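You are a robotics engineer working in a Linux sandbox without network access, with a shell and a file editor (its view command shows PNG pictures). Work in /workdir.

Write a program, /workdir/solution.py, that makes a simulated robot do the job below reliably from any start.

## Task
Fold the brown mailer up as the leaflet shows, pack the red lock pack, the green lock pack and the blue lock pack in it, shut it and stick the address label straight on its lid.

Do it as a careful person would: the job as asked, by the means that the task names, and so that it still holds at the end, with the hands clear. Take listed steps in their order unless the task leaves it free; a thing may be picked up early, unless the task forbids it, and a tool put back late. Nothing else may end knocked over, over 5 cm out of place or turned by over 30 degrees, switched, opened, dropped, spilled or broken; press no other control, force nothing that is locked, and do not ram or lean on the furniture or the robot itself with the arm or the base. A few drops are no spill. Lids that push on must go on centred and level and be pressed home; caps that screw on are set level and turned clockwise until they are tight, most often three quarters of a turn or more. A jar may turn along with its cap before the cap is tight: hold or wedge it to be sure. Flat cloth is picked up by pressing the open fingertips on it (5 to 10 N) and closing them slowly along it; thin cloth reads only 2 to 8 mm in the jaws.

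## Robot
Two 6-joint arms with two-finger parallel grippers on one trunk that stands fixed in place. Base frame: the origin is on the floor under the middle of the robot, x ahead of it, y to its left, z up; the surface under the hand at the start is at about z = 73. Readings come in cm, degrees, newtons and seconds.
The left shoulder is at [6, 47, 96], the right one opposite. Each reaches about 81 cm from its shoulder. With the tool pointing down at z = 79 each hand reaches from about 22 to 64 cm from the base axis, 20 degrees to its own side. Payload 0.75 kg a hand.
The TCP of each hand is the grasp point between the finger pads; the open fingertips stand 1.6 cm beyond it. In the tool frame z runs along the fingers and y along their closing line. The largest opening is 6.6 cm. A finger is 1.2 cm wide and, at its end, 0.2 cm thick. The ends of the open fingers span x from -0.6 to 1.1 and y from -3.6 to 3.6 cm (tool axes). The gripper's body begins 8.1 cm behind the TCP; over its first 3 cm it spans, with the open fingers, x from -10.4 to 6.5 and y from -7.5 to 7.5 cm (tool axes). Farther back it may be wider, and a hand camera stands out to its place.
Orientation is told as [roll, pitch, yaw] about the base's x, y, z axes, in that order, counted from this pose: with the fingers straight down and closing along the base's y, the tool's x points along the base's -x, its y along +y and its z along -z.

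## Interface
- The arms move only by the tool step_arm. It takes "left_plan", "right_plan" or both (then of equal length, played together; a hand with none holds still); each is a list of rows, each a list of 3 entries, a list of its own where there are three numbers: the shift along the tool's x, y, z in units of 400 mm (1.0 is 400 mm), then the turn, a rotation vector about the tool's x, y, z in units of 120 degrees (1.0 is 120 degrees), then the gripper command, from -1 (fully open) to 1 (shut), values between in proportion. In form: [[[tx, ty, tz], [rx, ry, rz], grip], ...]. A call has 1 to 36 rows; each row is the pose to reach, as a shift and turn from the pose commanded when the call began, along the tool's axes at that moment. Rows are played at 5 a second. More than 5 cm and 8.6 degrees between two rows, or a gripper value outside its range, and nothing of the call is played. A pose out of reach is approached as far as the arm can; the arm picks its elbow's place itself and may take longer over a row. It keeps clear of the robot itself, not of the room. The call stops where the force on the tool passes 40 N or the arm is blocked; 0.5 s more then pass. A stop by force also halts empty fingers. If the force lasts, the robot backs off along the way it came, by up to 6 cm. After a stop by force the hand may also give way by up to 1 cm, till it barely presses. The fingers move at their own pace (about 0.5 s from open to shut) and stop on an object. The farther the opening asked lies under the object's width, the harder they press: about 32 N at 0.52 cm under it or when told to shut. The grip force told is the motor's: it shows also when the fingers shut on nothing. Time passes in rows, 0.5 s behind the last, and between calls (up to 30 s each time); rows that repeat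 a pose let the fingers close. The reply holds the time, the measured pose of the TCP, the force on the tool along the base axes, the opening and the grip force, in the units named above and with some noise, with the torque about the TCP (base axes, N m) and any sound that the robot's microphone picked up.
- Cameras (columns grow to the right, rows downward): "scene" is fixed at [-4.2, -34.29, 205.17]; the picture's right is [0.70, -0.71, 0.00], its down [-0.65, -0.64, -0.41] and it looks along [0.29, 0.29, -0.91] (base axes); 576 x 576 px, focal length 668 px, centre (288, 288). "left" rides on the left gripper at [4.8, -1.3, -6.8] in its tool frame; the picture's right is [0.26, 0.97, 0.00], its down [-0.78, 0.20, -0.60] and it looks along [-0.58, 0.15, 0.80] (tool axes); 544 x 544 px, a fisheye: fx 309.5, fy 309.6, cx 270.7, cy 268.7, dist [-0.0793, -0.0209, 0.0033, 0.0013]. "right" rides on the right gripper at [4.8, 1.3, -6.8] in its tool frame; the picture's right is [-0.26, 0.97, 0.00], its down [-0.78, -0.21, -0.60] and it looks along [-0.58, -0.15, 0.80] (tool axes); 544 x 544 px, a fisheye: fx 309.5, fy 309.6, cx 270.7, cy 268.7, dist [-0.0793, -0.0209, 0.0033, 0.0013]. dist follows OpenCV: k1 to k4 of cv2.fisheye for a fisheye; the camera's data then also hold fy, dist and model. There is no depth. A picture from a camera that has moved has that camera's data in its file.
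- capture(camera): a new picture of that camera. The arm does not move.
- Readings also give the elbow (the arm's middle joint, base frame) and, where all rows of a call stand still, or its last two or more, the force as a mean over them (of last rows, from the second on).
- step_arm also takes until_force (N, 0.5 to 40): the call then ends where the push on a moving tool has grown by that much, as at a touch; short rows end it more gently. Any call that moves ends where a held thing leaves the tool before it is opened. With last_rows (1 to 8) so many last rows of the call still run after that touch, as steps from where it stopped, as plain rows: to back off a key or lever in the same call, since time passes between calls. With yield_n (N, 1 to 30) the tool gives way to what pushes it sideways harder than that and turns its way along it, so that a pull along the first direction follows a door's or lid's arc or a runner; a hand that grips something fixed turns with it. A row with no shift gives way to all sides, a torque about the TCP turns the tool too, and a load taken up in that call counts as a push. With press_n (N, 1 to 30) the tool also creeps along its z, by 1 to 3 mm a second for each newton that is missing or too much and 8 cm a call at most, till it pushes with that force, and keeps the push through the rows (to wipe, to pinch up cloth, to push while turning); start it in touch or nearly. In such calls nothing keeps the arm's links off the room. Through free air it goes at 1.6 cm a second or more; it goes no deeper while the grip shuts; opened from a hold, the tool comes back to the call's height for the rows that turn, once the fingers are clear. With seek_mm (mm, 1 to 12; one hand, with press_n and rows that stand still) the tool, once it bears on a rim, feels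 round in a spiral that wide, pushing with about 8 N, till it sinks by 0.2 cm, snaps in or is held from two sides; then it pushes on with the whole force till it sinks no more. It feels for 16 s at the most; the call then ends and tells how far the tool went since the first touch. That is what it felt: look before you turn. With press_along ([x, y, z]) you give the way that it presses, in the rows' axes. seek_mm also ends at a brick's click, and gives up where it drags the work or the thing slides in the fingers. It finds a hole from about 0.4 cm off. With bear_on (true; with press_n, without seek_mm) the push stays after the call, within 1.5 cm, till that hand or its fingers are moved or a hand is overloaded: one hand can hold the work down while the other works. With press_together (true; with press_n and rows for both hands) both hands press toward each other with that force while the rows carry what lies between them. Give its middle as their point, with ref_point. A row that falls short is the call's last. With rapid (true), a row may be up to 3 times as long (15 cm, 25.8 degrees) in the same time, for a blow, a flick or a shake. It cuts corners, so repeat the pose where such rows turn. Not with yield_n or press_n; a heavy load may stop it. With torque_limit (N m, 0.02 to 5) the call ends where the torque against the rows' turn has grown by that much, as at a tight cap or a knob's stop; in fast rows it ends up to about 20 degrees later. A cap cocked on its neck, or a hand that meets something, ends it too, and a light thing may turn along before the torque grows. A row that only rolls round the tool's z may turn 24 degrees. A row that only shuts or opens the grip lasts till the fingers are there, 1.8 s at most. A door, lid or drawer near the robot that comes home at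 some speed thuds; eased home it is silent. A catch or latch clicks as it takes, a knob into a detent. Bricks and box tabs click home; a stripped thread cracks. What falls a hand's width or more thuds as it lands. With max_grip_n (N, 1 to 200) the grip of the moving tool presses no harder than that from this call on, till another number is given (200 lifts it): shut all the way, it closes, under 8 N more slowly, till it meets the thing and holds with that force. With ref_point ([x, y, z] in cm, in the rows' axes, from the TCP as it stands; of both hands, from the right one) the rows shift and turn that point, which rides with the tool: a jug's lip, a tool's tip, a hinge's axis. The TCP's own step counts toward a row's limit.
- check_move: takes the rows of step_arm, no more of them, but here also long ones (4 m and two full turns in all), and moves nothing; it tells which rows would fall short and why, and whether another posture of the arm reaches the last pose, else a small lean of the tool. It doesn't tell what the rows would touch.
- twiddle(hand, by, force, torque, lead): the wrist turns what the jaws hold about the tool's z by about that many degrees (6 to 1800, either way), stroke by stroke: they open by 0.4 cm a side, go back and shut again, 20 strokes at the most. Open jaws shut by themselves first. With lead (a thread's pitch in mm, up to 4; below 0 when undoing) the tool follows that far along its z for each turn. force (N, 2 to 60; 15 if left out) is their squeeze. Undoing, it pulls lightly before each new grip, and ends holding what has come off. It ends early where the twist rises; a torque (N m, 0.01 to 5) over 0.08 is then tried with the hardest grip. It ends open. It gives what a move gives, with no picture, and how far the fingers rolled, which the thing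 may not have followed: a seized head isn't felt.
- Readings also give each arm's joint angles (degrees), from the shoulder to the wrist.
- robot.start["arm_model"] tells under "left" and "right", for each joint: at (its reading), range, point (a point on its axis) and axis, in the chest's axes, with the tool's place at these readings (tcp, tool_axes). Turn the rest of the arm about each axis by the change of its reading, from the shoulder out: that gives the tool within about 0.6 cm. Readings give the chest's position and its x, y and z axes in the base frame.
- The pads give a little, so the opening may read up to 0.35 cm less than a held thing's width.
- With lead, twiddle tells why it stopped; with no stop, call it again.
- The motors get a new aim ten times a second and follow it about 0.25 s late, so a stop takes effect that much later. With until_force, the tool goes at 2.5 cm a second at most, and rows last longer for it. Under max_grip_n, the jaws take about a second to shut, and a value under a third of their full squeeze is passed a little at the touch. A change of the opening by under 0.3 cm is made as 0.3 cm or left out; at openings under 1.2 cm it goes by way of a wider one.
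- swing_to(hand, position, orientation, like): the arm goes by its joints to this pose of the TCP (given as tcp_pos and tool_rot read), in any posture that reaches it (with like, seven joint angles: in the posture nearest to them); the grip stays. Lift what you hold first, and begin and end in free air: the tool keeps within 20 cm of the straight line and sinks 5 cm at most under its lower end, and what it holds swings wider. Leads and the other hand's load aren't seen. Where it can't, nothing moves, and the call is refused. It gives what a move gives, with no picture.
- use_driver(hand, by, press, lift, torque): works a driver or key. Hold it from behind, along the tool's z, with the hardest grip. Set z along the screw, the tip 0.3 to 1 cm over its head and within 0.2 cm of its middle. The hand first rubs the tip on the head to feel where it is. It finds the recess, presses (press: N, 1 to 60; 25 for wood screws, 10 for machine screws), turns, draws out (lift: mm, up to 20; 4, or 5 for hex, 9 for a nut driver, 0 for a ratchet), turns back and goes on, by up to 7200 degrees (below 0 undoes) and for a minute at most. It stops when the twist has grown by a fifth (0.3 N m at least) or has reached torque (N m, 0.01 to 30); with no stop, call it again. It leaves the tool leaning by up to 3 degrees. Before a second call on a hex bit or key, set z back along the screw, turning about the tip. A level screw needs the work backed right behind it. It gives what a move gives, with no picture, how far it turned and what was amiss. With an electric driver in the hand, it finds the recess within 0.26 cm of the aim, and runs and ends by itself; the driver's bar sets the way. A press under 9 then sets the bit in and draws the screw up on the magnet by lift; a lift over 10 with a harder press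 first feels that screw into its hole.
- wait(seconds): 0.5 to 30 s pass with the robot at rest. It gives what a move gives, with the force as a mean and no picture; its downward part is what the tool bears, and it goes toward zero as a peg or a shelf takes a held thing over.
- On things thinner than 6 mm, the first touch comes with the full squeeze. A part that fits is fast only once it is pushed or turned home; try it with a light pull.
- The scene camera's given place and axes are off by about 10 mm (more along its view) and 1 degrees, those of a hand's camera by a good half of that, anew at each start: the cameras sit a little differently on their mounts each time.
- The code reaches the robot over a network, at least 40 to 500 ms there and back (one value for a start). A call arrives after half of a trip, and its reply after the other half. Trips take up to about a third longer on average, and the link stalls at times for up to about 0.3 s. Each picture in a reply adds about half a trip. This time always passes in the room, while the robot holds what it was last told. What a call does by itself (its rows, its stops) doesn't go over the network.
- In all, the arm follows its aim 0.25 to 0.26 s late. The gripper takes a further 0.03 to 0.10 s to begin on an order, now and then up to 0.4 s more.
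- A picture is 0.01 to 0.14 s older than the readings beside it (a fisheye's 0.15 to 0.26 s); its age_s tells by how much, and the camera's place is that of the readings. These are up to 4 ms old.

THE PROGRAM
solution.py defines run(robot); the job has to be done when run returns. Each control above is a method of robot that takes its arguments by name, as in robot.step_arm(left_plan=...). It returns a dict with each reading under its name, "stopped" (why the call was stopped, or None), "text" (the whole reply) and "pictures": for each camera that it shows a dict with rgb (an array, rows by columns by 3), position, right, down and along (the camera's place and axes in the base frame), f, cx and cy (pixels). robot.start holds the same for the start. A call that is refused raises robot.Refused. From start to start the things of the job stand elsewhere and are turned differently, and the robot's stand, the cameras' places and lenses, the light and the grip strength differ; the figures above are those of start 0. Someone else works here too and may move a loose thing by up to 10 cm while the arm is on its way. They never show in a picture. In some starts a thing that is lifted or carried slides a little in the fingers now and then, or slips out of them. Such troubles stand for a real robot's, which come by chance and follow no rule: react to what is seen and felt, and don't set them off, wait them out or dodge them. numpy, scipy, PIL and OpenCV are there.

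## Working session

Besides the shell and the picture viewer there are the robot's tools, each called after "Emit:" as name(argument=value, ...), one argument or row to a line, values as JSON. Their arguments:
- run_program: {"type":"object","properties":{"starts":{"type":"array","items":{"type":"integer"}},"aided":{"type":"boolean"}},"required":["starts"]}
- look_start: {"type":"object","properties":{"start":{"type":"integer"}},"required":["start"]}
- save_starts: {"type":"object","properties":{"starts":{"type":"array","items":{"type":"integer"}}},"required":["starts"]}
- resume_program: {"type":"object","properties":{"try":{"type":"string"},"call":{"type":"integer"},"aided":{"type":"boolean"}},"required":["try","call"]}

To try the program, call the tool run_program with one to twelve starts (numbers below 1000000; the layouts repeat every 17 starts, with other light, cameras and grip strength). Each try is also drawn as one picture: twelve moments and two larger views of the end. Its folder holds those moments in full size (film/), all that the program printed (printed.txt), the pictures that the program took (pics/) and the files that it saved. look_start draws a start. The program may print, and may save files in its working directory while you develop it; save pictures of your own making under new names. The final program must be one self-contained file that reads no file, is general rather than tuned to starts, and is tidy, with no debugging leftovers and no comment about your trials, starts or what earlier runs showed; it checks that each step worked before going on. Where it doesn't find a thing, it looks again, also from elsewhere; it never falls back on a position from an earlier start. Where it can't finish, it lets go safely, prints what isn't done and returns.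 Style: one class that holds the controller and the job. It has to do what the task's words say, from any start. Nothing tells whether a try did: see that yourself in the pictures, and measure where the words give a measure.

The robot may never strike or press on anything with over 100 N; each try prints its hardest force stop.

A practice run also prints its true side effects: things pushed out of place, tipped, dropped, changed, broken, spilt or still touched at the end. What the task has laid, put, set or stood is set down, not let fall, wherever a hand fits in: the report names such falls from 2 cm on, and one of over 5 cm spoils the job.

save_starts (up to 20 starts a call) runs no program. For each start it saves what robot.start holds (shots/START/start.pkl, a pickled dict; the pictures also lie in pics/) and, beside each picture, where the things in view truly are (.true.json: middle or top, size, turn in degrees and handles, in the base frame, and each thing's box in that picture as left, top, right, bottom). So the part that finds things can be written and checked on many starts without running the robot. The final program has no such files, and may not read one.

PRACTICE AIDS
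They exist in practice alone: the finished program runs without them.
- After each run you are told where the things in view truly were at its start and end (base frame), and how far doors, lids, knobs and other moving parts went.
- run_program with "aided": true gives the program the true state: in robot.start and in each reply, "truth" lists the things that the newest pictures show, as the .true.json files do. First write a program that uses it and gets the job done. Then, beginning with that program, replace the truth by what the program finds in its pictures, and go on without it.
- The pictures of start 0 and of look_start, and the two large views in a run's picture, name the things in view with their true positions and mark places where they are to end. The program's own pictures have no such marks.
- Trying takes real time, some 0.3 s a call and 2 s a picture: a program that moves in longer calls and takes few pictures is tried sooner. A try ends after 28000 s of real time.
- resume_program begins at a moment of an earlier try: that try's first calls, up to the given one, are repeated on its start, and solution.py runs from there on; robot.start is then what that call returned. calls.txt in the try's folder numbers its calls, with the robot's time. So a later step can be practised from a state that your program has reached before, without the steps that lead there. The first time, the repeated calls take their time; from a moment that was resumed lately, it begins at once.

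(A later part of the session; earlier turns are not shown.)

```bash
cd /workdir; ls runs | tail -14; cat runs/094_start30/out.txt | cut -c1-230
```

```text
089_start4
090_start4
091_start1
091_start10
091_start13
091_start21
092_start4
093_start1
094_start18
094_start20
094_start24
094_start27
094_start28
094_start30
   calibrated [ 0.5 -0.1 -0.1 -0.  -0.2 -0.2 -0.5 -0.1] [0.9 0.7 0.8 0.8 0.7 0.9 0.7 0.7 0.5 0.5] {'left': array([-0.16,  0.29, -0.11,  1.08,  0.2 , -0.23]), 'right': array([ 1.  ,  0.13,  0.15, -3.88,  0.53,  3.64])} {'left': arr
== survey @20 t=31.0 11:20
   ?38 {'l leaflet': 0.3}
   ?39 {'l leaflet': 1.1}
   ?41 {'l leaflet': 0.4}
   ?54 {'l leaflet': 0.6}
  look17 [23.6 -6.3] 8.2 err [-0.3 -0.3  0.2] good 302/339
== clear_table @60 t=114.0 11:22
  look19 [27.5  0.2] 0.7 err [-0.3 -0.4 -0.3] good 352/369
  look21 [27.8  1. ] 0.1 err [-0.2 -0.3  0.1] good 351/372
   roll 38 True 5.71
  look23 [28.   0.6] -0.5 err [-0.2 -0.4 -0.5] good 350/377 Lwing 16/18 back 0/None
   clamp right [0.33 0.38] 0.4 [np.float64(0.34), np.float64(0.41)] [-6.7, -6.5, 23.0] [0.02, -0.62, -0.2]
  pic24 : Rinner 1, Lwing 22, Rtop 2, Router 2, lid 7, Rback ear -2, Rfront ear 2 | box 27.9 1.0 74.5 1.0 tilt 6
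  look26 [27.7  0.6] 0.5 err [-0.2 -0.4 -0.5] good 505/538 back 37/None Lwing 17/20 lid 1/None
== raise_lid @97 t=208.8 11:24
  look28 [37.2  1.2] 0.7 err [-0.1 -0.4 -0.3] good 492/658
   ?106 {'r platform': 0.2}
   roll 40 True 5.95
  look30 [37.7  1.4] -0.5 err [-0.2 -0.4 -0.5] good 571/659 front 18/None back 31/None
   r tip [-9.83  3.04  3.84] miss [-1.17  0.23 -0.5 ] F [ 1.  9. -7.] w 3.06
  pic31 : front 49, back 33, Rfront ear 1, Lwing 19 | box 37.9 1.8 73.2 0.0 tilt 0
   front 146 9.7 [-11.6, -11.5, 9.9]
   front 156 3.8 [-12.3, -14.0, 17.7]
   front 159 -0.1 [-13.0, -15.4, 17.6]
  pic32 : front 156, back 33, Rfront ear -61, Lfront ear -61, Rback ear -1 | box 37.9 1.9 73.1 0.0 tilt 0
  look34 [37.7  1.5] -0.2 err [-0.2 -0.4 -0.2] good 667/739 front 93/None back 31/None Lfront ear -34/-34 Rfront ear -35/-34
== fold_front @132 t=320.8 11:26
   clamp right [0.28 0.35] 0.6 [np.float64(0.26), np.float64(0.38)] [-7.6, -5.4, 21.5] [-0.07, -0.9, -0.11]
   l tip [ 5.89  7.18 12.43] miss [ 0.41  0.18 -0.02] F [-5.  3.  1.] w 0.41
  pic35 : Lwing 7, Router 1, lid 5, Rback ear -1, Rfront ear -34, back 81 | box 36.9 1.9 73.5 3.0 tilt 2
   !143 [353.8] stopped in row 5 (left hand): the force on the tool passed its limit at 40 N (the readings are from after the stop); the commanded pose is now the measured one
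   bear 10 2.86 [0.6, 0.0, 0.5]
   bear 23.0 0.59 [-7.2, 7.1, 35.3]
   bear 23.0 0.19 [-5.2, 5.8, 32.8]
   bear 23.0 -0.03 [-5.8, 2.9, 29.3]
   bear 23.0 -0.26 [-4.6, 2.0, 26.9]
  pic36 : Lwing 1, Lback ear -77, lid -60, Lfront ear -34, front 93 | box 37.5 1.9 73.2 2.0 tilt 0
  look38 [37.3  1.5] 1.6 err [-0.2 -0.4 -0.4] good 686/810 back 92/None lid -28/-29 Lback ear -43/-44 Rback ear -43/-44 Lwing 8/9 front 93/None
== fold_back @158 t=395.8 11:28
   roll 44 True 5.75
  look40 [37.5  0.9] 0.8 err [-0.2 -0.4 -0.2] good 686/804 Linner 15/16 back 91/None
   roll 44 True 5.85
  look42 [37.6  1.7] 1.4 err [-0.2 -0.3 -0.6] good 710/791 Rinner 12/14 back 90/None
   roll 44 True 5.64
  look44 [37.7  2.1] 1.5 err [-0.2 -0.4 -0.5] good 739/850 Rinner 25/25 back 90/None
== open_sides @194 t=483.2 11:30
   clamp right [0.34 0.37] 0.3 [np.float64(0.31), np.float64(0.36)] [-6.7, -6.5, 23.7] [0.01, -0.39, -0.12]
   ?199 {'l platform': 0.9}
   ?200 {'l platform': 0.1}
  pic46 : Lfront ear 148, Rtop 1, Rinner 25, Rfront ear -34, front 84, Rback ear -43, Lback ear -43 | box 38.0 2.6 73.2 2.0 tilt 0
  pic48 : Lback ear 147, Rtop 1, Rinner 25, Lfront ear 82, Rfront ear -33, back 85, Rback ear -43 | box 38.0 2.6 73.1 2.0 tilt 0
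  look50 [37.8  2.2] 1.8 err [-0.2 -0.4 -0.2] good 758/866 Lfront ear 79/82 Lback ear 79/82 front 83/None back 84/None lid -29/-29 Linner 15/16
== fold_left_ears @213 t=533.6 11:31
  [6.9 6.7] l tip [-0.51  7.03  6.76] miss [0.28 0.15 0.04] F [-4.  8.  6.] w 6.56
  pic51 : Linner 34, Ltop 62, Rfront ear -23, front 92, Louter 90, Lfront ear 90, Lback ear 90, back 83, Rtop 1 | box 38.0 3.0 73.1 2.0 tilt 0
  [6.7 6.7] l tip [-0.61  6.78  6.75] miss [0.18 0.05 0.06] F [ 1. -0.  4.] w 0.48
  [5.8 6.7] l tip [-0.69  5.72  6.72] miss [ 0.12 -0.04  0.02] F [-4. 10.  3.] w 0.48
  [5.6 6.7] l tip [-0.72  5.64  6.74] miss [0.09 0.04 0.05] F [ 7. -9. -3.] w 6.6
  [5.3 4.8] l tip [-0.75  5.27  4.86] miss [ 0.05 -0.02  0.07] F [-5.  8.  3.] w 4.62
  pic52 : Linner 42, Ltop 77, Louter 88, Lfront ear 90, Lback ear 89, Rfront ear -21, front 91, back 83, Rtop 1 | box 38.1 3.0 73.1 2.0 tilt 0
  [7.3 1.3] l tip [-0.93  6.97  1.45] miss [-0.11 -0.28  0.15] F [ 2. -3.  6.] w 2.69
  [9.  1.6] l tip [-0.76  9.15  1.67] miss [0.04 0.2  0.07] F [ 2. -4. -4.] w 0.85
  pic53 : Louter 90, Linner 110, Lfront ear 90, Ltop 70, Lback ear 90, Rfront ear -27, front 91, Rtop 1, back 86 | box 38.3 2.8 73.1 1.0 tilt 0
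   !231 [579.2] heard: click, click
   side left clicks 2 [0.86 0.62]
  look55 [38.6  2.4] 0.7 err  good 701/797 lid -31/None Rinner 26/None Rfront ear -28/None Rback ear -43/None
== fold_left_side @238 t=594.2 11:32
  look56 [35.9  5.9] 0.2 err [-0.1 -0.6  0.2] good 374/421 lid -32/-31 Rinner 27/None Rfront ear -27/-27 Rback ear -44/None
   ?244 {'r platform': 1.1}
   ?245 {'r platform': 0.5}
  pic58 : Lfront ear 90, Louter 90, Linner 99, Rfront ear 156, Ltop 82, Lback ear 90, front 90, Rtop 1, back 88 | box 36.1 6.7 73.2 0.0 tilt 0
   ?250 {'r reach': 0.4}
  pic60 : Lfront ear 90, Louter 90, Linner 99, Rback ear 139, Ltop 82, Lback ear 90, Rfront ear 87, back 89 | box 36.4 6.8 73.3 1.0 tilt 0
   ?253 {'r reach': 0.5}
  look61 [36.1  5.9] 0.3 err [-0.1 -0.8 -0.7] good 361/398 Rfront ear 85/87 Rback ear 76/None lid -31/-31 Rinner 28/None
== fold_right_ears @256 t=635.4 11:34
  [6.9 6.7] r tip [-0.47  6.95  7.09] miss [ 0.32 -0.07  0.4 ] F [-5. -9.  7.] w 6.6
  pic62 : Lfront ear 90, Louter 90, Linner 99, Rinner 56, Ltop 81, Rtop 45, Lback ear 90, Router 90, Rfront ear 90, Rback ear 90 | box 36.4 6.9 73.3 1.0 tilt 1
  [6.7 6.7] r tip [-0.63  6.6   7.3 ] miss [0.15 0.07 0.59] F [ 6.  7. -1.] w 0.37
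  [5.8 6.7] r tip [-0.65  5.79  6.88] miss [ 0.14 -0.    0.18] F [ -6. -11.   4.] w 0.41
  [5.6 6.7] r tip [-0.79  5.55  6.82] miss [0.   0.05 0.12] F [ 7. 15. -2.] w 6.6
  [5.3 4.8] r tip [-0.79  5.21  4.9 ] miss [0.01 0.06 0.09] F [ -6. -10.   2.] w 4.66
  pic63 : Lfront ear 90, Rtop 63, Rinner 64, Louter 90, Linner 99, Router 86, Rfront ear 89, Ltop 81, Rback ear 89, Lback ear 90 | box 36.2 6.7 73.3 1.0 tilt 1
  [7.3 1.3] r tip [-1.01  6.75  1.68] miss [-0.21  0.53  0.35] F [1. 5. 7.] w 2.58
  [9.  1.6] r tip [-0.84  8.72  1.8 ] miss [-0.06  0.22  0.2 ] F [ 5. 11. -3.] w 0.85
  pic64 : Router 90, Rinner 110, Lfront ear 90, Louter 90, Linner 99, Rfront ear 90, Rtop 70, Ltop 81, Rback ear 90, Lback ear 90 | box 36.2 6.6 73.3 1.0 tilt 1
   !271 [669.1] heard: click, click
   side right clicks 2 [0.87 0.76]
  look65 [36.   5.8] -0.2 err  good 269/310 lid -31/None
  look67 [31.1  1. ] 0.3 err [-0.2 -0.5 -0.7] good 587/665 lid -31/None
== fold_right_side @280 t=686.0 11:35
   ?285 {'l leaflet': 0.3}
   ?289 {'l reach': 0.0}
  in (array([ 0.62, -3.29,  0.3 ]), np.float64(179.4750669986366))
   ?298 {'l leaflet': 0.3}
   ?299 {'l leaflet': 0.3}
   ?300 {'l leaflet': 0.3}
   ?301 {'l leaflet': 0.9}
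   ?303 {'l leaflet': 0.3}
   ?305 {'l reach': 0.0}
  in (array([1.86, 2.3 , 0.3 ]), np.float64(-1.6839845964407532))
   ?321 {'l reach': 0.0}
  in (array([ 1.28, -0.11,  2.3 ]), np.float64(179.73728730049535))
  look75 [32.6  1.3] -10.6 err [-0.3 -0.3 -0.6] good 535/652 lid -32/None
== pack @331 t=780.1 11:37
  look77 [31.2  1.2] -0.4 err [-0.2 -0.3 -0.4] good 544/667 lid -32/None
  pic78 : tuck 14, Lwing 9, lid 7, Ltop 81, Lback ear 90, Linner 98, Louter 90, back 91, front 91 | box 30.9 1.9 73.2 -7.0 tilt 0
   r tip [ 6.1  -0.03 20.96] miss [0.09 0.02 0.35] F [ 9. 12.  0.] w 0.0
  pic79 : tuck 45, Lwing 9, lid 5, Ltop 81, Lback ear 90, Linner 98, Louter 90, back 91, front 91 | box 30.7 1.7 73.1 -5.0 tilt 0
   r tip [ 1.72  0.13 20.93] miss [ 0.3  -0.13  0.32] F [ 6.  8. -1.] w 0.0
  pic80 : tuck 118, Lwing 9, lid 3, Ltop 81, Lback ear 90, Linner 98, Louter 90, back 91, Rtop 79 | box 30.8 1.7 73.1 -4.0 tilt 0
   r tip [ 2.39 -0.06 16.86] miss [0.48 0.05 0.52] F [2. 2. 8.] w 0.0
  pic81 : Rwing 110, Lwing 9, tuck 62, Rtop 79, Ltop 81, Rback ear 90, Lback ear 90, Rinner 100, Linner 98 | box 31.3 2.2 73.2 -2.0 tilt 0
  pic82 : Rwing 162, Lwing 8, lid -1, tuck 62, Rtop 79, Ltop 81, Rback ear 90, Lback ear 90, Rinner 100, back 91 | box 31.8 2.1 73.2 0.0 tilt 0
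  pic83 : Rwing 172, Lwing 8, lid -1, tuck 62, Rtop 79, Ltop 81, Rback ear 90, Lback ear 90, back 91, Rinner 100 | box 31.7 2.1 73.2 0.0 tilt 0
   r tip [ 5.94  4.1  12.84] miss [ 0.04  0.11 -0.11] F [-7. -4.  2.] w 0.71
  pic84 : Rwing 172, Lwing 118, lid -1, tuck 62, Ltop 81, Rtop 79, Lback ear 90, Rback ear 90, Linner 98, Louter 90 | box 31.7 2.0 73.2 -1.0 tilt 0
  pic85 : Rwing 172, Lwing 167, lid -2, tuck 62, Rtop 79, Ltop 81, Rback ear 90, Lback ear 90, back 91, Rinner 100 | box 31.9 2.0 73.2 -2.0 tilt 0
  pic86 : Rwing 172, Lwing 172, lid -2, tuck 62, Rtop 79, Ltop 81, Rback ear 90, Lback ear 90, back 91, Rinner 100 | box 31.8 2.1 73.2 -1.0 tilt 0
   l tip [ 6.05  4.42 12.71] miss [ 0.15  0.21 -0.23] F [-7.  5.  3.] w 0.82
  look88 [31.7  1.7] -2.9 err [-0.2 -0.4  0.1] good 516/618 lid -7/-7 tuck 63/62 Lwing 93/95 Rwing 103/104
== crease_lid @370 t=858.0 11:40
  pic89 : tuck 77, front 90, lid 58, Rwing 103, Lwing 95, Rtop 79, Ltop 81, Lfront ear 90, Rinner 100, Router 90 | box 32.5 2.0 73.1 -3.0 tilt 0
   r tip [-6.68 -0.04  9.68] miss [-0.07  0.05 -0.13] F [1. 2. 4.] w 0.0
  pic90 : lid 86, tuck 56, front 90, Rwing 103, Rtop 79, Lwing 95, Rinner 100, Ltop 81, back 91, Router 90 | box 32.3 2.1 73.1 -3.0 tilt 0
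   r tip [-2.71  0.06  7.29] miss [ 0.55 -0.09  0.1 ] F [2. 1. 5.] w 0.0
  look92 [31.9  1.6] -3.1 err [-0.2 -0.3 -0.1] good 423/495 lid 51/50 tuck 57/55
   l tip [2.12 0.04 9.92] miss [-0.06  0.06 -0.05] F [ 1. -1.  4.] w 6.29
   l tip [6.28 0.07 4.94] miss [-0.06  0.06 -0.05] F [ 1. -1.  4.] w 6.29
   r tip [-6.23 -0.16  7.26] miss [0.17 0.13 0.04] F [-6. -8.  3.] w 0.0
  pic93 : tuck 103, lid 52, back 91, front 91, Lwing 95, Rwing 103, Ltop 81, Linner 98, Louter 90, Rtop 79, Rinner 100 | box 32.4 1.9 73.1 -2.0 tilt 0
   r tip [-5.12 -0.14 10.23] miss [0.15 0.13 0.26] F [-3.  1. -5.] w 0.0
  pic94 : tuck 101, lid 55, back 91, front 91, Lwing 95, Ltop 81, Rwing 103, Linner 98, Louter 90, Rtop 79, Rinner 100 | box 32.4 1.9 73.1 -1.0 tilt 0
  53.653107588983126 r tip [-4.46 -0.12  9.31] miss [-0.3   0.12  0.11] F [ 1. 11. -3.] w 0.0
   l tip [2.26 0.23 9.52] miss [ 0.27  0.25 -0.27] F [15. -8. -6.] w 6.29
  pic95 : tuck 114, lid 57, back 90, front 91, Lwing 95, Rwing 103, Ltop 81, Linner 98, Louter 90, Rtop 79, Rinner 100 | box 32.4 1.8 73.1 -1.0 tilt 0
  60 r tip [-4.58 -0.05  7.97] miss [-0.16  0.06 -0.12] F [-3.  1.  5.] w 0.0
   l tip [1.89 0.25 9.2 ] miss [ 0.3   0.25 -0.17] F [15. -9. -5.] w 6.32
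  pic96 : tuck 114, lid 64, front 90, Lwing 95, Rwing 103, Ltop 81, Linner 98, Louter 90, Rtop 79, Rinner 100, Router 90 | box 32.5 1.8 73.1 -1.0 tilt 0
   ?393 {'r platform': 0.7}
  68 r tip [-4.8  -0.07  6.54] miss [-0.23  0.09 -0.14] F [-2.  3.  4.] w 0.0
   l tip [1.76 0.32 8.58] miss [ 0.45  0.33 -0.09] F [14. -8. -4.] w 6.02
  pic97 : tuck 110, lid 71, front 90, Lwing 95, Ltop 81, Rwing 103, Linner 98, Louter 90, Rtop 79, Rinner 100, Router 90 | box 32.7 1.8 73.1 -1.0 tilt 0
   ?395 {'r platform': 0.5}
  pic98 : tuck 103, lid 72, back 91, front 90, Lwing 95, Ltop 81, Linner 98, Rwing 103, Louter 90, Rtop 79, Rinner 100 | box 32.2 1.7 73.1 -1.0 tilt 0
   r tip [-2.89 -0.28  7.88] miss [0.41 0.23 1.17] F [-3. -6. 27.] w 0.0
  pic99 : lid 82, tuck 97, front 90, Rwing 102, Rtop 79, Lwing 95, back 91, Ltop 81, Router 90, Linner 98, Louter 90 | box 32.0 2.3 73.1 0.0 tilt 0
  look101 [31.9  1.9] -0.4 err [-0.1 -0.4 -0.4] good 361/409 lid 82/82
== shut @405 t=921.7 11:41
  look103 [38.5  0.1] -0.7 err  good 210/260
   tilt 64 0.0
   label at [ 49.39 -34.32  80.62] -33.78632342625385
  pic106 : Ltop 81, Lwing 95, Louter 90, Linner 98, Rtop 79, lid 83, Router 90, tuck 95, back 89 | box 32.0 2.3 73.1 0.0 tilt 0
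   label [49.8, -33.9, 80.5] -124.0 0 [80.4, 80.6] 4.45 lid [38.9, 0.5, 80.2] 83.3
   r tip [ 9.82 33.17  7.21] miss [ 0.08  0.12 -0.07] F [-7. -4.  2.] w 4.45
  pic108 : Ltop 81, Lwing 95, Louter 90, Linner 98, lid 83, Rtop 79, tuck 95 | box 32.0 2.3 73.1 0.0 tilt 0
   label [49.8, -33.9, 80.5] -124.0 0 [80.4, 80.6] 4.45 lid [38.9, 0.5, 80.2] 83.3
  pic110 : Ltop 81, Lwing 95, Louter 90, Linner 98, lid 83, Rtop 79, Router 90 | box 32.0 2.3 73.1 0.0 tilt 0
   label [50.5, -34.3, 82.1] -124.0 10 [80.5, 83.8] 0.0 lid [38.9, 0.5, 80.2] 83.3
   held (array([ 0.77,  0.31, -0.01]), array([-1.44,  0.45, -0.15]))
  pic113 : lid 83, tuck 95, Rtop 79, Rwing 101, front 90, Ltop 81, Lback ear 90, Rinner 100, Rfront ear 90, Lwing 95, Router 90, back 89, Linner 98, Louter 90 | box 38.6 0.6 73.1 0.0 tilt 0
   label [40.0, -1.6, 83.8] -91.0 36 [81.2, 86.3] 0.0 lid [38.9, 0.5, 80.2] 83.3
  pic115 : tuck 95, lid 83, front 90, Rwing 101, Rtop 79, Rfront ear 90, Rinner 100, Router 90, Ltop 81, Lwing 95, back 89, Lback ear 90, Linner 98, Louter 90 | box 38.6 0.7 73.1 -1.0 tilt 0
   label [39.0, -1.8, 80.8] -91.0 5 [79.9, 81.7] 0.07 lid [38.9, 0.7, 80.2] 83.3
   ?435 {'r platform': 2.4}
  pic117 : lid 82, tuck 96, Rtop 79, Rwing 100, front 90, back 90, Rinner 100, Router 90, Ltop 81, Lwing 95, Rfront ear 90, Linner 98, Louter 90 | box 38.6 0.7 73.1 -1.0 tilt 0
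   label [38.8, -1.8, 80.5] -91.0 8 [79.8, 81.2] 1.56 lid [38.8, 0.7, 80.2] 82.0
   stuck [ 0.01 -3.57  7.03] 3.2752262602252284
  pic121 : lid 82, Ltop 81, Lwing 95, Linner 98, tuck 96, Louter 90, back 90, front 90, Rtop 79, Rwing 98, Rinner 100, Router 90, Lfront ear 90 | box 38.6 -0.3 73.1 -1.0 tilt 0
   label [38.8, -2.8, 80.4] -91.0 8 [79.8, 81.0] 6.56 lid [38.8, -0.3, 80.2] 82.4
== stick_label @450 t=1002.6 11:44
  pic124 : Rtop 79, Ltop 81, Rwing 98, Router 90, Rinner 100, Lwing 95, Louter 90, Linner 98, Lfront ear 90, lid 82, tuck 96, back 90, front 90 | box 38.6 -0.3 73.1 -1.0 tilt 0
end @453 t=1002.6
```

```bash
cd /workdir; sed -n '/== fold_front/,/== fold_back/p' runs/094_start27/out.txt | cut -c1-260; echo; sed -n '/== fold_right_side/,$p' runs/094_start20/out.txt | cut -c1-230
```

```text
== fold_front @160 t=401.1 11:28
  look42 [37.4 -1.7] -0.6 err [-0.4 -0.2 -0.6] good 622/721
   clamp right [0.19 0.17] -0.2 [np.float64(0.15), np.float64(0.19)] [-8.1, -6.1, 24.8] [-0.04, -0.67, -0.25]
   l tip [ 5.95  7.22 12.64] miss [0.47 0.21 0.19] F [-5.  3.  1.] w 0.34
  pic43 : Lwing 7, Router 1, lid 4, Rback ear -1, Rfront ear -15, back 85 | box 37.3 -1.5 73.5 1.0 tilt 2
   !178 [451.7] stopped in row 4 (left hand): the force on the tool passed its limit at 47 N (the readings are from after the stop); the commanded pose is now the measured one
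   bear 10 3.08 [-1.3, 1.4, 0.1]
   !180 [455.8] stopped in row 8 (left hand): the force on the tool passed its limit at 47 N (the readings are from after the stop); the commanded pose is now the measured one
   bear 23.0 1.28 [-1.7, 2.8, 4.9]
   bear 23.0 0.55 [-7.5, 9.9, 33.5]
   bear 23.0 0.23 [-5.2, 7.7, 31.0]
   bear 23.0 -0.03 [-4.2, 6.0, 28.5]
  pic44 : Lwing 3, Lback ear -79, Lfront ear -15, lid -61, front 88 | box 37.7 -1.6 73.1 0.0 tilt 0
  look46 [37.4 -1.8] -0.5 err [-0.4 -0.2 -0.5] good 672/799 back 94/None lid -29/-29 Lback ear -44/-45 Rback ear -45/-45 Lwing 11/12 front 88/None
== fold_back @194 t=497.7 11:30

== fold_right_side @359 t=827.8 11:39
   ?362 {'l leaflet': 1.1}
   ?364 {'l leaflet': 2.7}
   ?365 {'l leaflet': 3.3}
   ?367 {'l leaflet': 2.4}
   ?368 {'l leaflet': 0.6}
   ?375 {'l leaflet': 0.4}
   ?377 {'l leaflet': 2.0}
   ?378 {'l leaflet': 2.7}
   ?380 {'l leaflet': 1.8}
   ?382 {'l leaflet': 1.3, 'l reach': 0.4}
  in (array([ 0.63, -3.46,  0.3 ]), np.float64(-0.6772536667432163))
   ?396 {'l reach': 0.4}
  in (array([0.72, 2.52, 0.3 ]), np.float64(0.5059616951651348))
   ?406 {'l leaflet': 0.9}
   ?408 {'l leaflet': 2.6}
   ?409 {'l leaflet': 2.6}
   ?410 {'l leaflet': 3.2}
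   ?412 {'l leaflet': 2.3}
   ?414 {'l leaflet': 1.7, 'l reach': 0.4}
  in (array([ 0.53, -0.25,  2.3 ]), np.float64(179.81119883005024))
  look93 [31.8  1.1] -3.6 err [-0.  -0.2  0.4] good 559/653 lid -32/None
== pack @424 t=942.4 11:41
  pic94 : tuck 29, Lwing 8, lid 4, Ltop 80, Lback ear 90, Linner 99, Louter 90, back 91, front 90 | box 31.5 1.3 73.2 -7.0 tilt 0
   r tip [ 6.05  0.16 20.51] miss [ 0.04 -0.15 -0.09] F [ 9. 13. -0.] w 0.0
  pic95 : Lwing 9, tuck 54, lid 4, Ltop 80, Lback ear 90, Linner 99, Louter 90, back 91, front 90 | box 31.3 1.4 73.1 -8.0 tilt 0
   r tip [ 1.4  -0.2  20.98] miss [0.   0.2  0.38] F [ 6. 10.  1.] w 0.0
  pic96 : tuck 117, Lwing 8, lid 1, Ltop 80, Lback ear 90, Linner 99, Louter 90, back 91, Rtop 80 | box 31.2 1.4 73.1 -7.0 tilt 0
   r tip [ 1.94  0.01 16.38] miss [ 0.04 -0.01  0.04] F [0. 3. 7.] w 0.0
  pic97 : Rwing 109, Lwing 10, lid -1, Rtop 80, tuck 61, Ltop 80, Rback ear 90, Lback ear 90, Rinner 99, Router 90 | box 31.6 2.0 73.2 -7.0 tilt 0
  pic98 : Rwing 160, Lwing 8, lid -2, tuck 61, Rtop 80, Ltop 80, Rback ear 90, Lback ear 90, Rinner 99, Router 90 | box 32.1 1.8 73.2 -4.0 tilt 0
  pic99 : Rwing 172, Lwing 8, lid -2, tuck 61, Rtop 80, Ltop 80, Rback ear 90, Lback ear 90, Rinner 99, back 91 | box 32.0 1.8 73.2 -5.0 tilt 0
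   r tip [ 5.91  4.32 12.7 ] miss [ 0.01 -0.12 -0.24] F [-7. -4.  2.] w 0.72
  pic100 : Rwing 172, Lwing 30, lid -2, tuck 61, Rtop 80, Rback ear 90, Rinner 99, back 91, Router 90, Ltop 80 | box 30.9 1.0 73.1 4.0 tilt 0
  pic101 : Rwing 172, Lwing 44, lid -3, tuck 61, Rtop 80, Ltop 80, Rback ear 90, Lback ear 90, Rinner 99, back 90 | box 33.4 0.5 73.2 -6.0 tilt 0
  pic102 : Rwing 172, Lwing 45, lid -3, tuck 61, Ltop 80, Rtop 80, Lback ear 90, Rback ear 90, Rinner 99, back 90 | box 33.8 0.7 73.1 -9.0 tilt 0
   l tip [ 9.16  7.23 12.74] miss [ 3.33  2.81 -0.2 ] F [-3. 16.  5.] w 0.0
   poor look 0.42524916943521596
  look104 [29.1 -1.2] 23.3 err [ 0.  -0.5  1.3] good 556/656 lid -7/-8 tuck 60/61 Lwing 21/21 Rwing 100/103
   !457 [1008.8] left hand out of reach, approached as far as the arm can: row 3 (row 3: the arm would meet the robot's body; short by 0.7 cm and 0.0 degrees)
   ?457 {'l platform': 4.1}
   ?458 {'l platform': 2.0}
  look106 [29.4 -1.4] 23.1 err [ 0.2 -0.5  1.1] good 483/705
   !463 [1020.9] left hand out of reach, approached as far as the arm can: row 3 (row 3: the arm would meet the robot's body; short by 0.5 cm and 0.0 degrees)
   ?463 {'l platform': 4.1}
   ?464 {'l platform': 1.9}
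  look108 [29.3 -1.4] 23.1 err [ 0.1 -0.5  1.1] good 427/690
   !469 [1033.1] left hand out of reach, approached as far as the arm can: row 3 (row 3: the arm would meet the robot's body; short by 0.7 cm and 0.0 degrees)
   ?469 {'l platform': 4.1}
   ?470 {'l platform': 1.9}
  look110 [29.2 -1.4] 22.9 err [ 0.  -0.5  0.9] good 371/699
Traceback (most recent call last):
  File "/workdir/lib/dev.py", line 94, in launch
    try: script(j)
         ~~~~~~^^^
  File "solution.py", line 1827, in script
    f(); j.mark(f.__name__)
    ~^^
  File "solution.py", line 1761, in crease_lid
    self.grasp_box()
    ~~~~~~~~~~~~~~^^
  File "solution.py", line 1307, in grasp_box
    raise Failed('the box could not be taken hold of')
RuntimeError: the box could not be taken hold of

end @473 t=1039.0
```

```bash
cd /workdir; cat lib/chk.py; cat lib/view.py; cat tmp/pk.py; python3 tmp/pk.py runs/094_start30 66; python3 tmp/pk.py runs/094_start20 84;  python3 lib/view.py 94_30 "[68,69,70,71,72,73]" 3 480
```

```text
"""Offline reach and clearance checks."""
import sys; sys.path.insert(0,'/workdir/lib')
import numpy as np, importlib, job, dev, view
from job import *
np.set_printoptions(precision=1,suppress=True,linewidth=200)
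def make(x=28,y=-4.5,yaw=0,run=26):
    j=dev.offline(MailerJob,view.log(run)[0]); j.box=on_table(x,y,yaw); j.fold=dict.fromkeys(NAMES,0.0); j.line=y; return j
def panel_points(j):
    g=np.argwhere(j.panel_map[::6,::6]>=0); idx=j.panel_map[::6,::6][g[:,0],g[:,1]].astype(int)
    return idx,np.c_[g*6/20-32,np.full(len(g),0.15)]
def hulls(w): return [ConvexHull(b).equations for b in MailerJob.hand_blocks(w)]
BN=['f+','s+','f-','s-','rail','fish','d405','wrist']
def clear(j,pose,w,fold,box=None,limit=1.0):
    idx,P=panel_points(j); W=j.placed(j.panel_poses(j.box if box is None else box,fold),idx,P); T=carry(inverse(pose),W); out={}
    for n,H in zip(BN,hulls(w)):
        d=(T@H[:,:3].T+H[:,3]).max(1)-0.15
        for k in np.unique(idx[d<limit]):
            out[f"{n}:{NAMES[k].replace('right ','R').replace('left ','L')}"]=round(float(d[idx==k].min()),1)
    return out
def hand_gap(a,wa,b,wb):
    pts=[]
    for B in MailerJob.hand_blocks(wa):
        s=np.linspace(0,1,6)[:,None,None,None]; pts.append((B[:,None]*s+B[None]*(1-s)).reshape(-1,3))
    T=carry(inverse(b)@a,np.concatenate(pts))
    return min((T@H[:,:3].T+H[:,3]).max(1).min() for H in hulls(wb))
def path(j,hand,steps,other=None,limit=0.8,q=None):
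    """steps: (label, waypoint, fold)"""
    last=j.home(hand)[0]
    if q is None: q=j.solve(hand,last,np.array([45,15,85,0,80,45.0]))
    for label,(pose,w,*_),fold in steps:
        q=j.solve(hand,pose)
        last=pose; d,a=apart(j.forward(hand,q),pose)
        B=np.concatenate(j.hand_blocks(w)); P=carry(pose,B)
        plat=np.maximum(P[:,0]-18,P[:,2]-83.7).min()
        print(f"{label:>8} reach {d+a/5:.1f} q {q.round().astype(int)} table {P[B[:,2]<0,2].min()-73:.1f} plat {plat:.1f} xmax {P[:,0].max():.0f}",
              f"hands {hand_gap(pose,w,other[0],other[1]):.1f}" if other else '',clear(j,pose,w,{**j.fold,**fold},limit=limit))
    return q
_C={}
def cloud(j,folds,skip=()):
    idx,P=panel_points(j); keep=~np.isin(idx,[NAMES.index(n) for n in skip])
    W=np.concatenate([j.placed(j.panel_poses(j.box,{**j.fold,**f}),idx[keep],P[keep]) for f in folds])
    return W[W[:,2]>73.6]
def gap(W,pose,w):
    w=round(w,1)
    if w not in _C: _C[w]=hulls(w)
    T=carry(inverse(pose),W); T=T[(np.abs(T[:,1])<11)&(T[:,2]<4)&(T[:,0]<9)]
    return min((T@H[:,:3].T+H[:,3]).max(1).min() for H in _C[w])-0.15 if len(T) else 9
def low(pose,w):
    B=np.concatenate(MailerJob.hand_blocks(w)); return carry(pose,B[B[:,2]<0])[:,2].min()-73
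import pickle,sys,glob,numpy as np,cv2
from PIL import Image, ImageDraw
def rundir(n=None):
    if n and "_" in str(n): return "/workdir/runs/%03d_start%s"%(int(n.split("_")[0]),n.split("_")[1])
    return sorted(glob.glob('/workdir/runs/*'))[-1] if n is None else glob.glob(f'/workdir/runs/{int(n):03d}_*')[0]
def log(n=None): return pickle.load(open(rundir(n)+'/log.pkl','rb'))
def sheet(ims,cols=4,size=None,names=None,out='/workdir/tmp/a.png'):
    size=size or 1600//cols
    t=[]
    for i,im in enumerate(ims):
        sc=size/max(im.shape[:2])
        a=cv2.resize(np.ascontiguousarray(im),None,fx=sc,fy=sc,interpolation=cv2.INTER_AREA if sc<1 else cv2.INTER_CUBIC)
        c=np.zeros((size if im.shape[0]>=im.shape[1] else a.shape[0],size,3),np.uint8); c[:min(size,a.shape[0]),:min(size,a.shape[1])]=a[:size,:size]
        cv2.putText(c,str(names[i] if names else i),(3,14),0,0.5,(255,255,0),1); t.append(c)
    H=max(x.shape[0] for x in t); t=[np.pad(x,((0,H-x.shape[0]),(0,0),(0,0))) for x in t]
    while len(t)%cols: t.append(np.zeros_like(t[0]))
    Image.fromarray(np.vstack([np.hstack(t[i:i+cols]) for i in range(0,len(t),cols)])).save(out)
def up(e,gamma=1):
    im=e['pic']['rgb']; im=im if e['cam']=='scene' else im[::-1,::-1]
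    return im if gamma==1 else (255*(im/255.)**gamma).astype(np.uint8)
if __name__=='__main__':
    a=sys.argv[1:]
    L=log(None if not a or a[0]=='-' else a[0])
    idx=eval(a[1]) if len(a)>1 else range(len(L))
    cols=int(a[2]) if len(a)>2 else 4
    size=int(a[3]) if len(a)>3 else None
    sheet([up(L[i],0.75) for i in idx],cols,size,names=[f"{i} {L[i]['cam']} {L[i]['tag']}" for i in idx])
import sys,pickle; sys.path.insert(0,'/workdir/lib')
from chk import *
L=pickle.load(open(sys.argv[1]+'/log.pkl','rb')); b=None
for i,e in enumerate(L):
    T={t['name']:t for t in e['truth'] or []}
    b=T.get('brown mailer',b)
    if i>=int(sys.argv[2]) and any('pack' in k for k in T):
        B=inverse(on_table(*b['centre'][:2],b['yaw']+90))
        print(i,e['tag'],'B' if 'brown mailer' in T else ' ',[(k[0],carry(B,t['centre']).round(1).tolist(),round((t['yaw']-b['yaw']+90)%180-90),t['tilt']) for k,t in T.items() if 'lock pack' in k])
66 fold_right_ears B [('r', [26.1, 12.8, 3.0], -90, 0), ('g', [26.4, 12.6, 1.0], 89, 0), ('b', [25.3, 21.2, 1.0], 89, 0)]
67 fold_right_ears B [('r', [26.1, 12.8, 3.0], -90, 0), ('g', [26.4, 12.6, 1.0], 89, 0), ('b', [25.3, 21.2, 1.0], 89, 0)]
68 fold_right_side B [('r', [26.1, 12.8, 3.0], -90, 0), ('g', [26.4, 12.6, 1.0], 89, 0), ('b', [25.3, 21.2, 1.0], 89, 0)]
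69 fold_right_side B [('r', [0.6, -3.1, 1.3], 0, 0), ('g', [26.1, 12.7, 1.0], 89, 0), ('b', [25.3, 21.3, 1.0], 89, 0)]
70 fold_right_side B [('r', [0.6, -3.1, 1.3], 0, 0), ('g', [21.4, 17.4, 1.0], -79, 0), ('b', [18.8, 25.6, 1.0], -79, 0)]
71 fold_right_side B [('r', [0.7, -3.4, 1.3], 1, 0), ('g', [-0.7, 2.1, 1.3], 9, 0), ('b', [19.3, 25.1, 1.0], -80, 0)]
72 fold_right_side B [('r', [0.7, -3.4, 1.3], 1, 0), ('g', [-0.7, 2.1, 1.3], 9, 0), ('b', [19.3, 25.1, 1.0], -80, 0)]
73 fold_right_side B [('r', [0.7, -3.4, 1.3], 1, 0), ('g', [-0.7, 2.1, 1.3], 9, 0), ('b', [-0.7, -0.3, 3.3], 10, 0)]
74 fold_right_side B [('r', [0.7, -3.4, 1.3], 1, 0), ('g', [-0.7, 2.1, 1.3], 9, 0), ('b', [-0.7, -0.3, 3.3], 10, 0)]
75 fold_right_side B [('r', [0.7, -3.4, 1.3], 1, 0), ('g', [-0.7, 2.1, 1.3], 9, 0), ('b', [-0.7, -0.3, 3.3], 10, 0)]
76 pack B [('r', [0.8, -3.5, 1.3], 2, 0), ('g', [-0.7, 2.1, 1.3], 9, 0), ('b', [-0.6, -0.3, 3.3], 11, 0)]
77 pack B [('r', [0.8, -3.5, 1.3], 2, 0), ('g', [-0.7, 2.1, 1.3], 9, 0), ('b', [-0.6, -0.3, 3.3], 11, 0)]
78 pack B [('r', [0.4, -3.7, 1.3], 4, 0), ('g', [-1.3, 2.0, 1.3], 13, 0), ('b', [-1.1, -0.5, 3.3], 14, 0)]
79 pack B [('r', [0.1, -3.9, 1.3], 7, 0), ('g', [-1.7, 1.7, 1.3], 14, 0), ('b', [-1.3, -0.9, 3.3], 18, 0)]
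80 pack B [('r', [0.1, -3.9, 1.3], 7, 0), ('g', [-1.6, 1.7, 1.3], 15, 0), ('b', [-1.3, -0.9, 3.3], 18, 0)]
81 pack B [('r', [0.0, -4.0, 1.3], 7, 0), ('g', [-1.7, 1.6, 1.3], 14, 0), ('b', [-1.4, -0.9, 3.3], 18, 0)]
82 pack B [('r', [0.1, -4.0, 1.3], 8, 0), ('g', [-1.6, 1.5, 1.3], 15, 0), ('b', [-1.4, -1.0, 3.3], 19, 0)]
83 pack B [('r', [0.0, -4.0, 1.3], 8, 0), ('g', [-1.7, 1.5, 1.3], 15, 0), ('b', [-1.5, -1.0, 3.3], 18, 0)]
84 pack B [('r', [0.1, -3.9, 1.3], 8, 0), ('g', [-1.6, 1.6, 1.3], 15, 0), ('b', [-1.5, -1.0, 3.3], 19, 0)]
85 pack B [('r', [0.0, -3.9, 1.3], 8, 0), ('g', [-1.6, 1.6, 1.3], 14, 0), ('b', [-1.5, -0.9, 3.3], 18, 0)]
86 pack B [('r', [-0.0, -4.0, 1.3], 7, 0), ('g', [-1.5, 1.7, 1.3], 14, 0), ('b', [-1.5, -0.9, 3.3], 18, 0)]
87 pack B [('r', [-0.1, -3.9, 1.3], 8, 0), ('g', [-1.6, 1.6, 1.3], 14, 0), ('b', [-1.6, -1.0, 3.3], 18, 0)]
88 pack B [('r', [-0.1, -3.9, 1.3], 8, 0), ('g', [-1.6, 1.6, 1.3], 14, 0), ('b', [-1.6, -1.0, 3.3], 18, 0)]
89 crease_lid B [('r', [0.0, -3.9, 1.3], 7, 0), ('g', [-1.5, 1.7, 1.3], 14, 0), ('b', [-1.3, -0.9, 3.3], 17, 0)]
90 crease_lid B [('r', [0.0, -4.0, 1.3], 7, 0), ('g', [-1.5, 1.7, 1.3], 13, 0), ('b', [-1.2, -1.0, 3.3], 17, 0)]
91 crease_lid B [('r', [0.0, -3.9, 1.3], 7, 0), ('g', [-1.5, 1.7, 1.3], 14, 0), ('b', [-1.2, -0.9, 3.3], 18, 0)]
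92 crease_lid B [('r', [0.0, -3.9, 1.3], 7, 0), ('g', [-1.5, 1.7, 1.3], 14, 0), ('b', [-1.2, -0.9, 3.3], 18, 0)]
93 crease_lid B [('r', [0.0, -4.0, 1.3], 7, 0), ('g', [-1.6, 1.6, 1.3], 14, 0), ('b', [-1.2, -0.9, 3.3], 18, 0)]
94 crease_lid B [('r', [-0.0, -4.0, 1.3], 7, 0), ('g', [-1.5, 1.7, 1.3], 14, 0), ('b', [-1.3, -1.0, 3.3], 17, 0)]
95 crease_lid B [('r', [0.1, -4.0, 1.3], 7, 0), ('g', [-1.4, 1.7, 1.3], 14, 0), ('b', [-1.1, -0.9, 3.3], 18, 0)]
96 crease_lid B [('r', [0.1, -4.0, 1.3], 7, 0), ('g', [-1.5, 1.7, 1.3], 14, 0), ('b', [-1.2, -0.9, 3.3], 18, 0)]
97 crease_lid B [('r', [-0.0, -4.0, 1.3], 7, 0), ('g', [-1.5, 1.7, 1.3], 14, 0), ('b', [-1.2, -0.9, 3.3], 18, 0)]
98 crease_lid B [('r', [0.1, -4.2, 1.3], 8, 0), ('g', [-1.5, 1.6, 1.3], 14, 0), ('b', [-1.4, -1.0, 3.6], 18, 5)]
99 crease_lid B [('r', [0.1, -4.2, 1.3], 7, 0), ('g', [-1.5, 1.7, 1.3], 14, 1), ('b', [-1.2, -1.0, 3.3], 18, 0)]
100 crease_lid B [('r', [0.1, -4.2, 1.3], 7, 0), ('b', [-1.2, -1.0, 3.3], 18, 0)]
84 fold_right_side B [('r', [28.4, 13.5, 3.0], -86, 0), ('g', [20.0, 14.1, 1.0], -89, 0), ('b', [28.3, 13.6, 1.0], -87, 0)]
85 fold_right_side B [('r', [28.4, 13.5, 3.0], -86, 0), ('g', [20.0, 14.1, 1.0], -89, 0), ('b', [28.3, 13.6, 1.0], -87, 0)]
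86 fold_right_side B [('r', [1.0, -3.2, 1.3], 0, 0), ('g', [20.0, 14.2, 1.0], -89, 0), ('b', [28.2, 13.7, 1.0], -87, 0)]
87 fold_right_side B [('r', [0.8, -3.3, 1.3], -1, 0), ('g', [18.7, 15.0, 1.0], -86, 0), ('b', [26.9, 15.0, 1.0], -84, 0)]
88 fold_right_side B [('r', [0.9, -3.3, 1.3], 0, 0), ('g', [-0.2, 2.7, 1.3], 4, 0), ('b', [26.9, 15.1, 1.0], -84, 0)]
89 fold_right_side B [('r', [0.9, -3.3, 1.3], 0, 0), ('g', [-0.2, 2.7, 1.3], 4, 0), ('b', [26.9, 15.1, 1.0], -84, 0)]
90 fold_right_side B [('r', [0.9, -3.3, 1.3], 0, 0), ('g', [-0.2, 2.7, 1.3], 4, 0), ('b', [26.9, 15.1, 1.0], -84, 0)]
91 fold_right_side B [('r', [0.9, -3.3, 1.3], 0, 0), ('g', [-0.2, 2.7, 1.3], 4, 0), ('b', [0.3, -0.1, 3.3], 3, 0)]
92 fold_right_side B [('r', [0.9, -3.3, 1.3], 0, 0), ('g', [-0.2, 2.7, 1.3], 4, 0), ('b', [0.3, -0.1, 3.3], 3, 0)]
93 fold_right_side B [('r', [0.9, -3.3, 1.3], 0, 0), ('g', [-0.2, 2.7, 1.3], 4, 0), ('b', [0.3, -0.1, 3.3], 3, 0)]
94 pack B [('r', [0.6, -3.4, 1.3], 1, 0), ('g', [-0.5, 2.7, 1.3], 5, 0), ('b', [0.0, -0.1, 3.3], 4, 0)]
95 pack B [('r', [0.6, -3.6, 1.3], 2, 0), ('g', [-0.7, 2.5, 1.3], 7, 0), ('b', [-0.1, -0.2, 3.3], 6, 0)]
96 pack B [('r', [0.6, -3.5, 1.3], 2, 0), ('g', [-0.6, 2.4, 1.3], 7, 0), ('b', [-0.1, -0.2, 3.3], 6, 0)]
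97 pack B [('r', [0.6, -3.6, 1.3], 3, 0), ('g', [-0.7, 2.4, 1.3], 7, 0), ('b', [-0.2, -0.3, 3.3], 6, 0)]
98 pack B [('r', [0.6, -3.7, 1.3], 3, 0), ('g', [-0.8, 2.4, 1.3], 7, 0), ('b', [-0.2, -0.3, 3.3], 6, 0)]
99 pack B [('r', [0.6, -3.7, 1.3], 3, 0), ('g', [-0.8, 2.3, 1.3], 8, 0), ('b', [-0.2, -0.4, 3.3], 7, 0)]
100 pack B [('r', [0.3, -3.6, 1.3], 1, 0), ('g', [-0.9, 2.5, 1.3], 7, 0), ('b', [-0.3, -0.3, 3.3], 5, 0)]
101 pack B [('r', [0.2, -3.6, 1.3], 2, 0), ('g', [-1.2, 2.4, 1.3], 7, 0), ('b', [-0.6, -0.4, 3.3], 6, 0)]
102 pack B [('r', [0.2, -3.6, 1.3], 3, 0), ('g', [-1.3, 2.3, 1.3], 8, 0), ('b', [-0.6, -0.4, 3.3], 7, 0)]
103 pack B [('r', [0.2, -3.5, 1.3], 2, 0), ('g', [-1.0, 2.3, 1.3], 7, 0), ('b', [-0.5, -0.4, 3.3], 6, 0)]
104 pack B [('r', [0.2, -3.5, 1.3], 2, 0), ('g', [-1.0, 2.3, 1.3], 7, 0), ('b', [-0.5, -0.4, 3.3], 6, 0)]
105 pack B [('r', [0.2, -3.5, 1.3], 2, 0), ('g', [-1.1, 2.4, 1.3], 7, 0), ('b', [-0.6, -0.3, 3.3], 6, 0)]
106 pack B [('r', [0.2, -3.5, 1.3], 2, 0), ('g', [-1.1, 2.4, 1.3], 7, 0), ('b', [-0.6, -0.3, 3.3], 6, 0)]
107 pack B [('r', [0.2, -3.5, 1.3], 2, 0), ('g', [-1.1, 2.4, 1.3], 7, 0), ('b', [-0.6, -0.3, 3.3], 6, 0)]
108 pack B [('r', [0.2, -3.5, 1.3], 2, 0), ('g', [-1.1, 2.4, 1.3], 7, 0), ('b', [-0.6, -0.3, 3.3], 6, 0)]
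109 pack B [('r', [0.2, -3.5, 1.3], 2, 0), ('g', [-1.1, 2.4, 1.3], 7, 0), ('b', [-0.6, -0.3, 3.3], 6, 0)]
110 pack B [('r', [0.2, -3.5, 1.3], 2, 0), ('g', [-1.1, 2.4, 1.3], 7, 0), ('b', [-0.6, -0.3, 3.3], 6, 0)]
```

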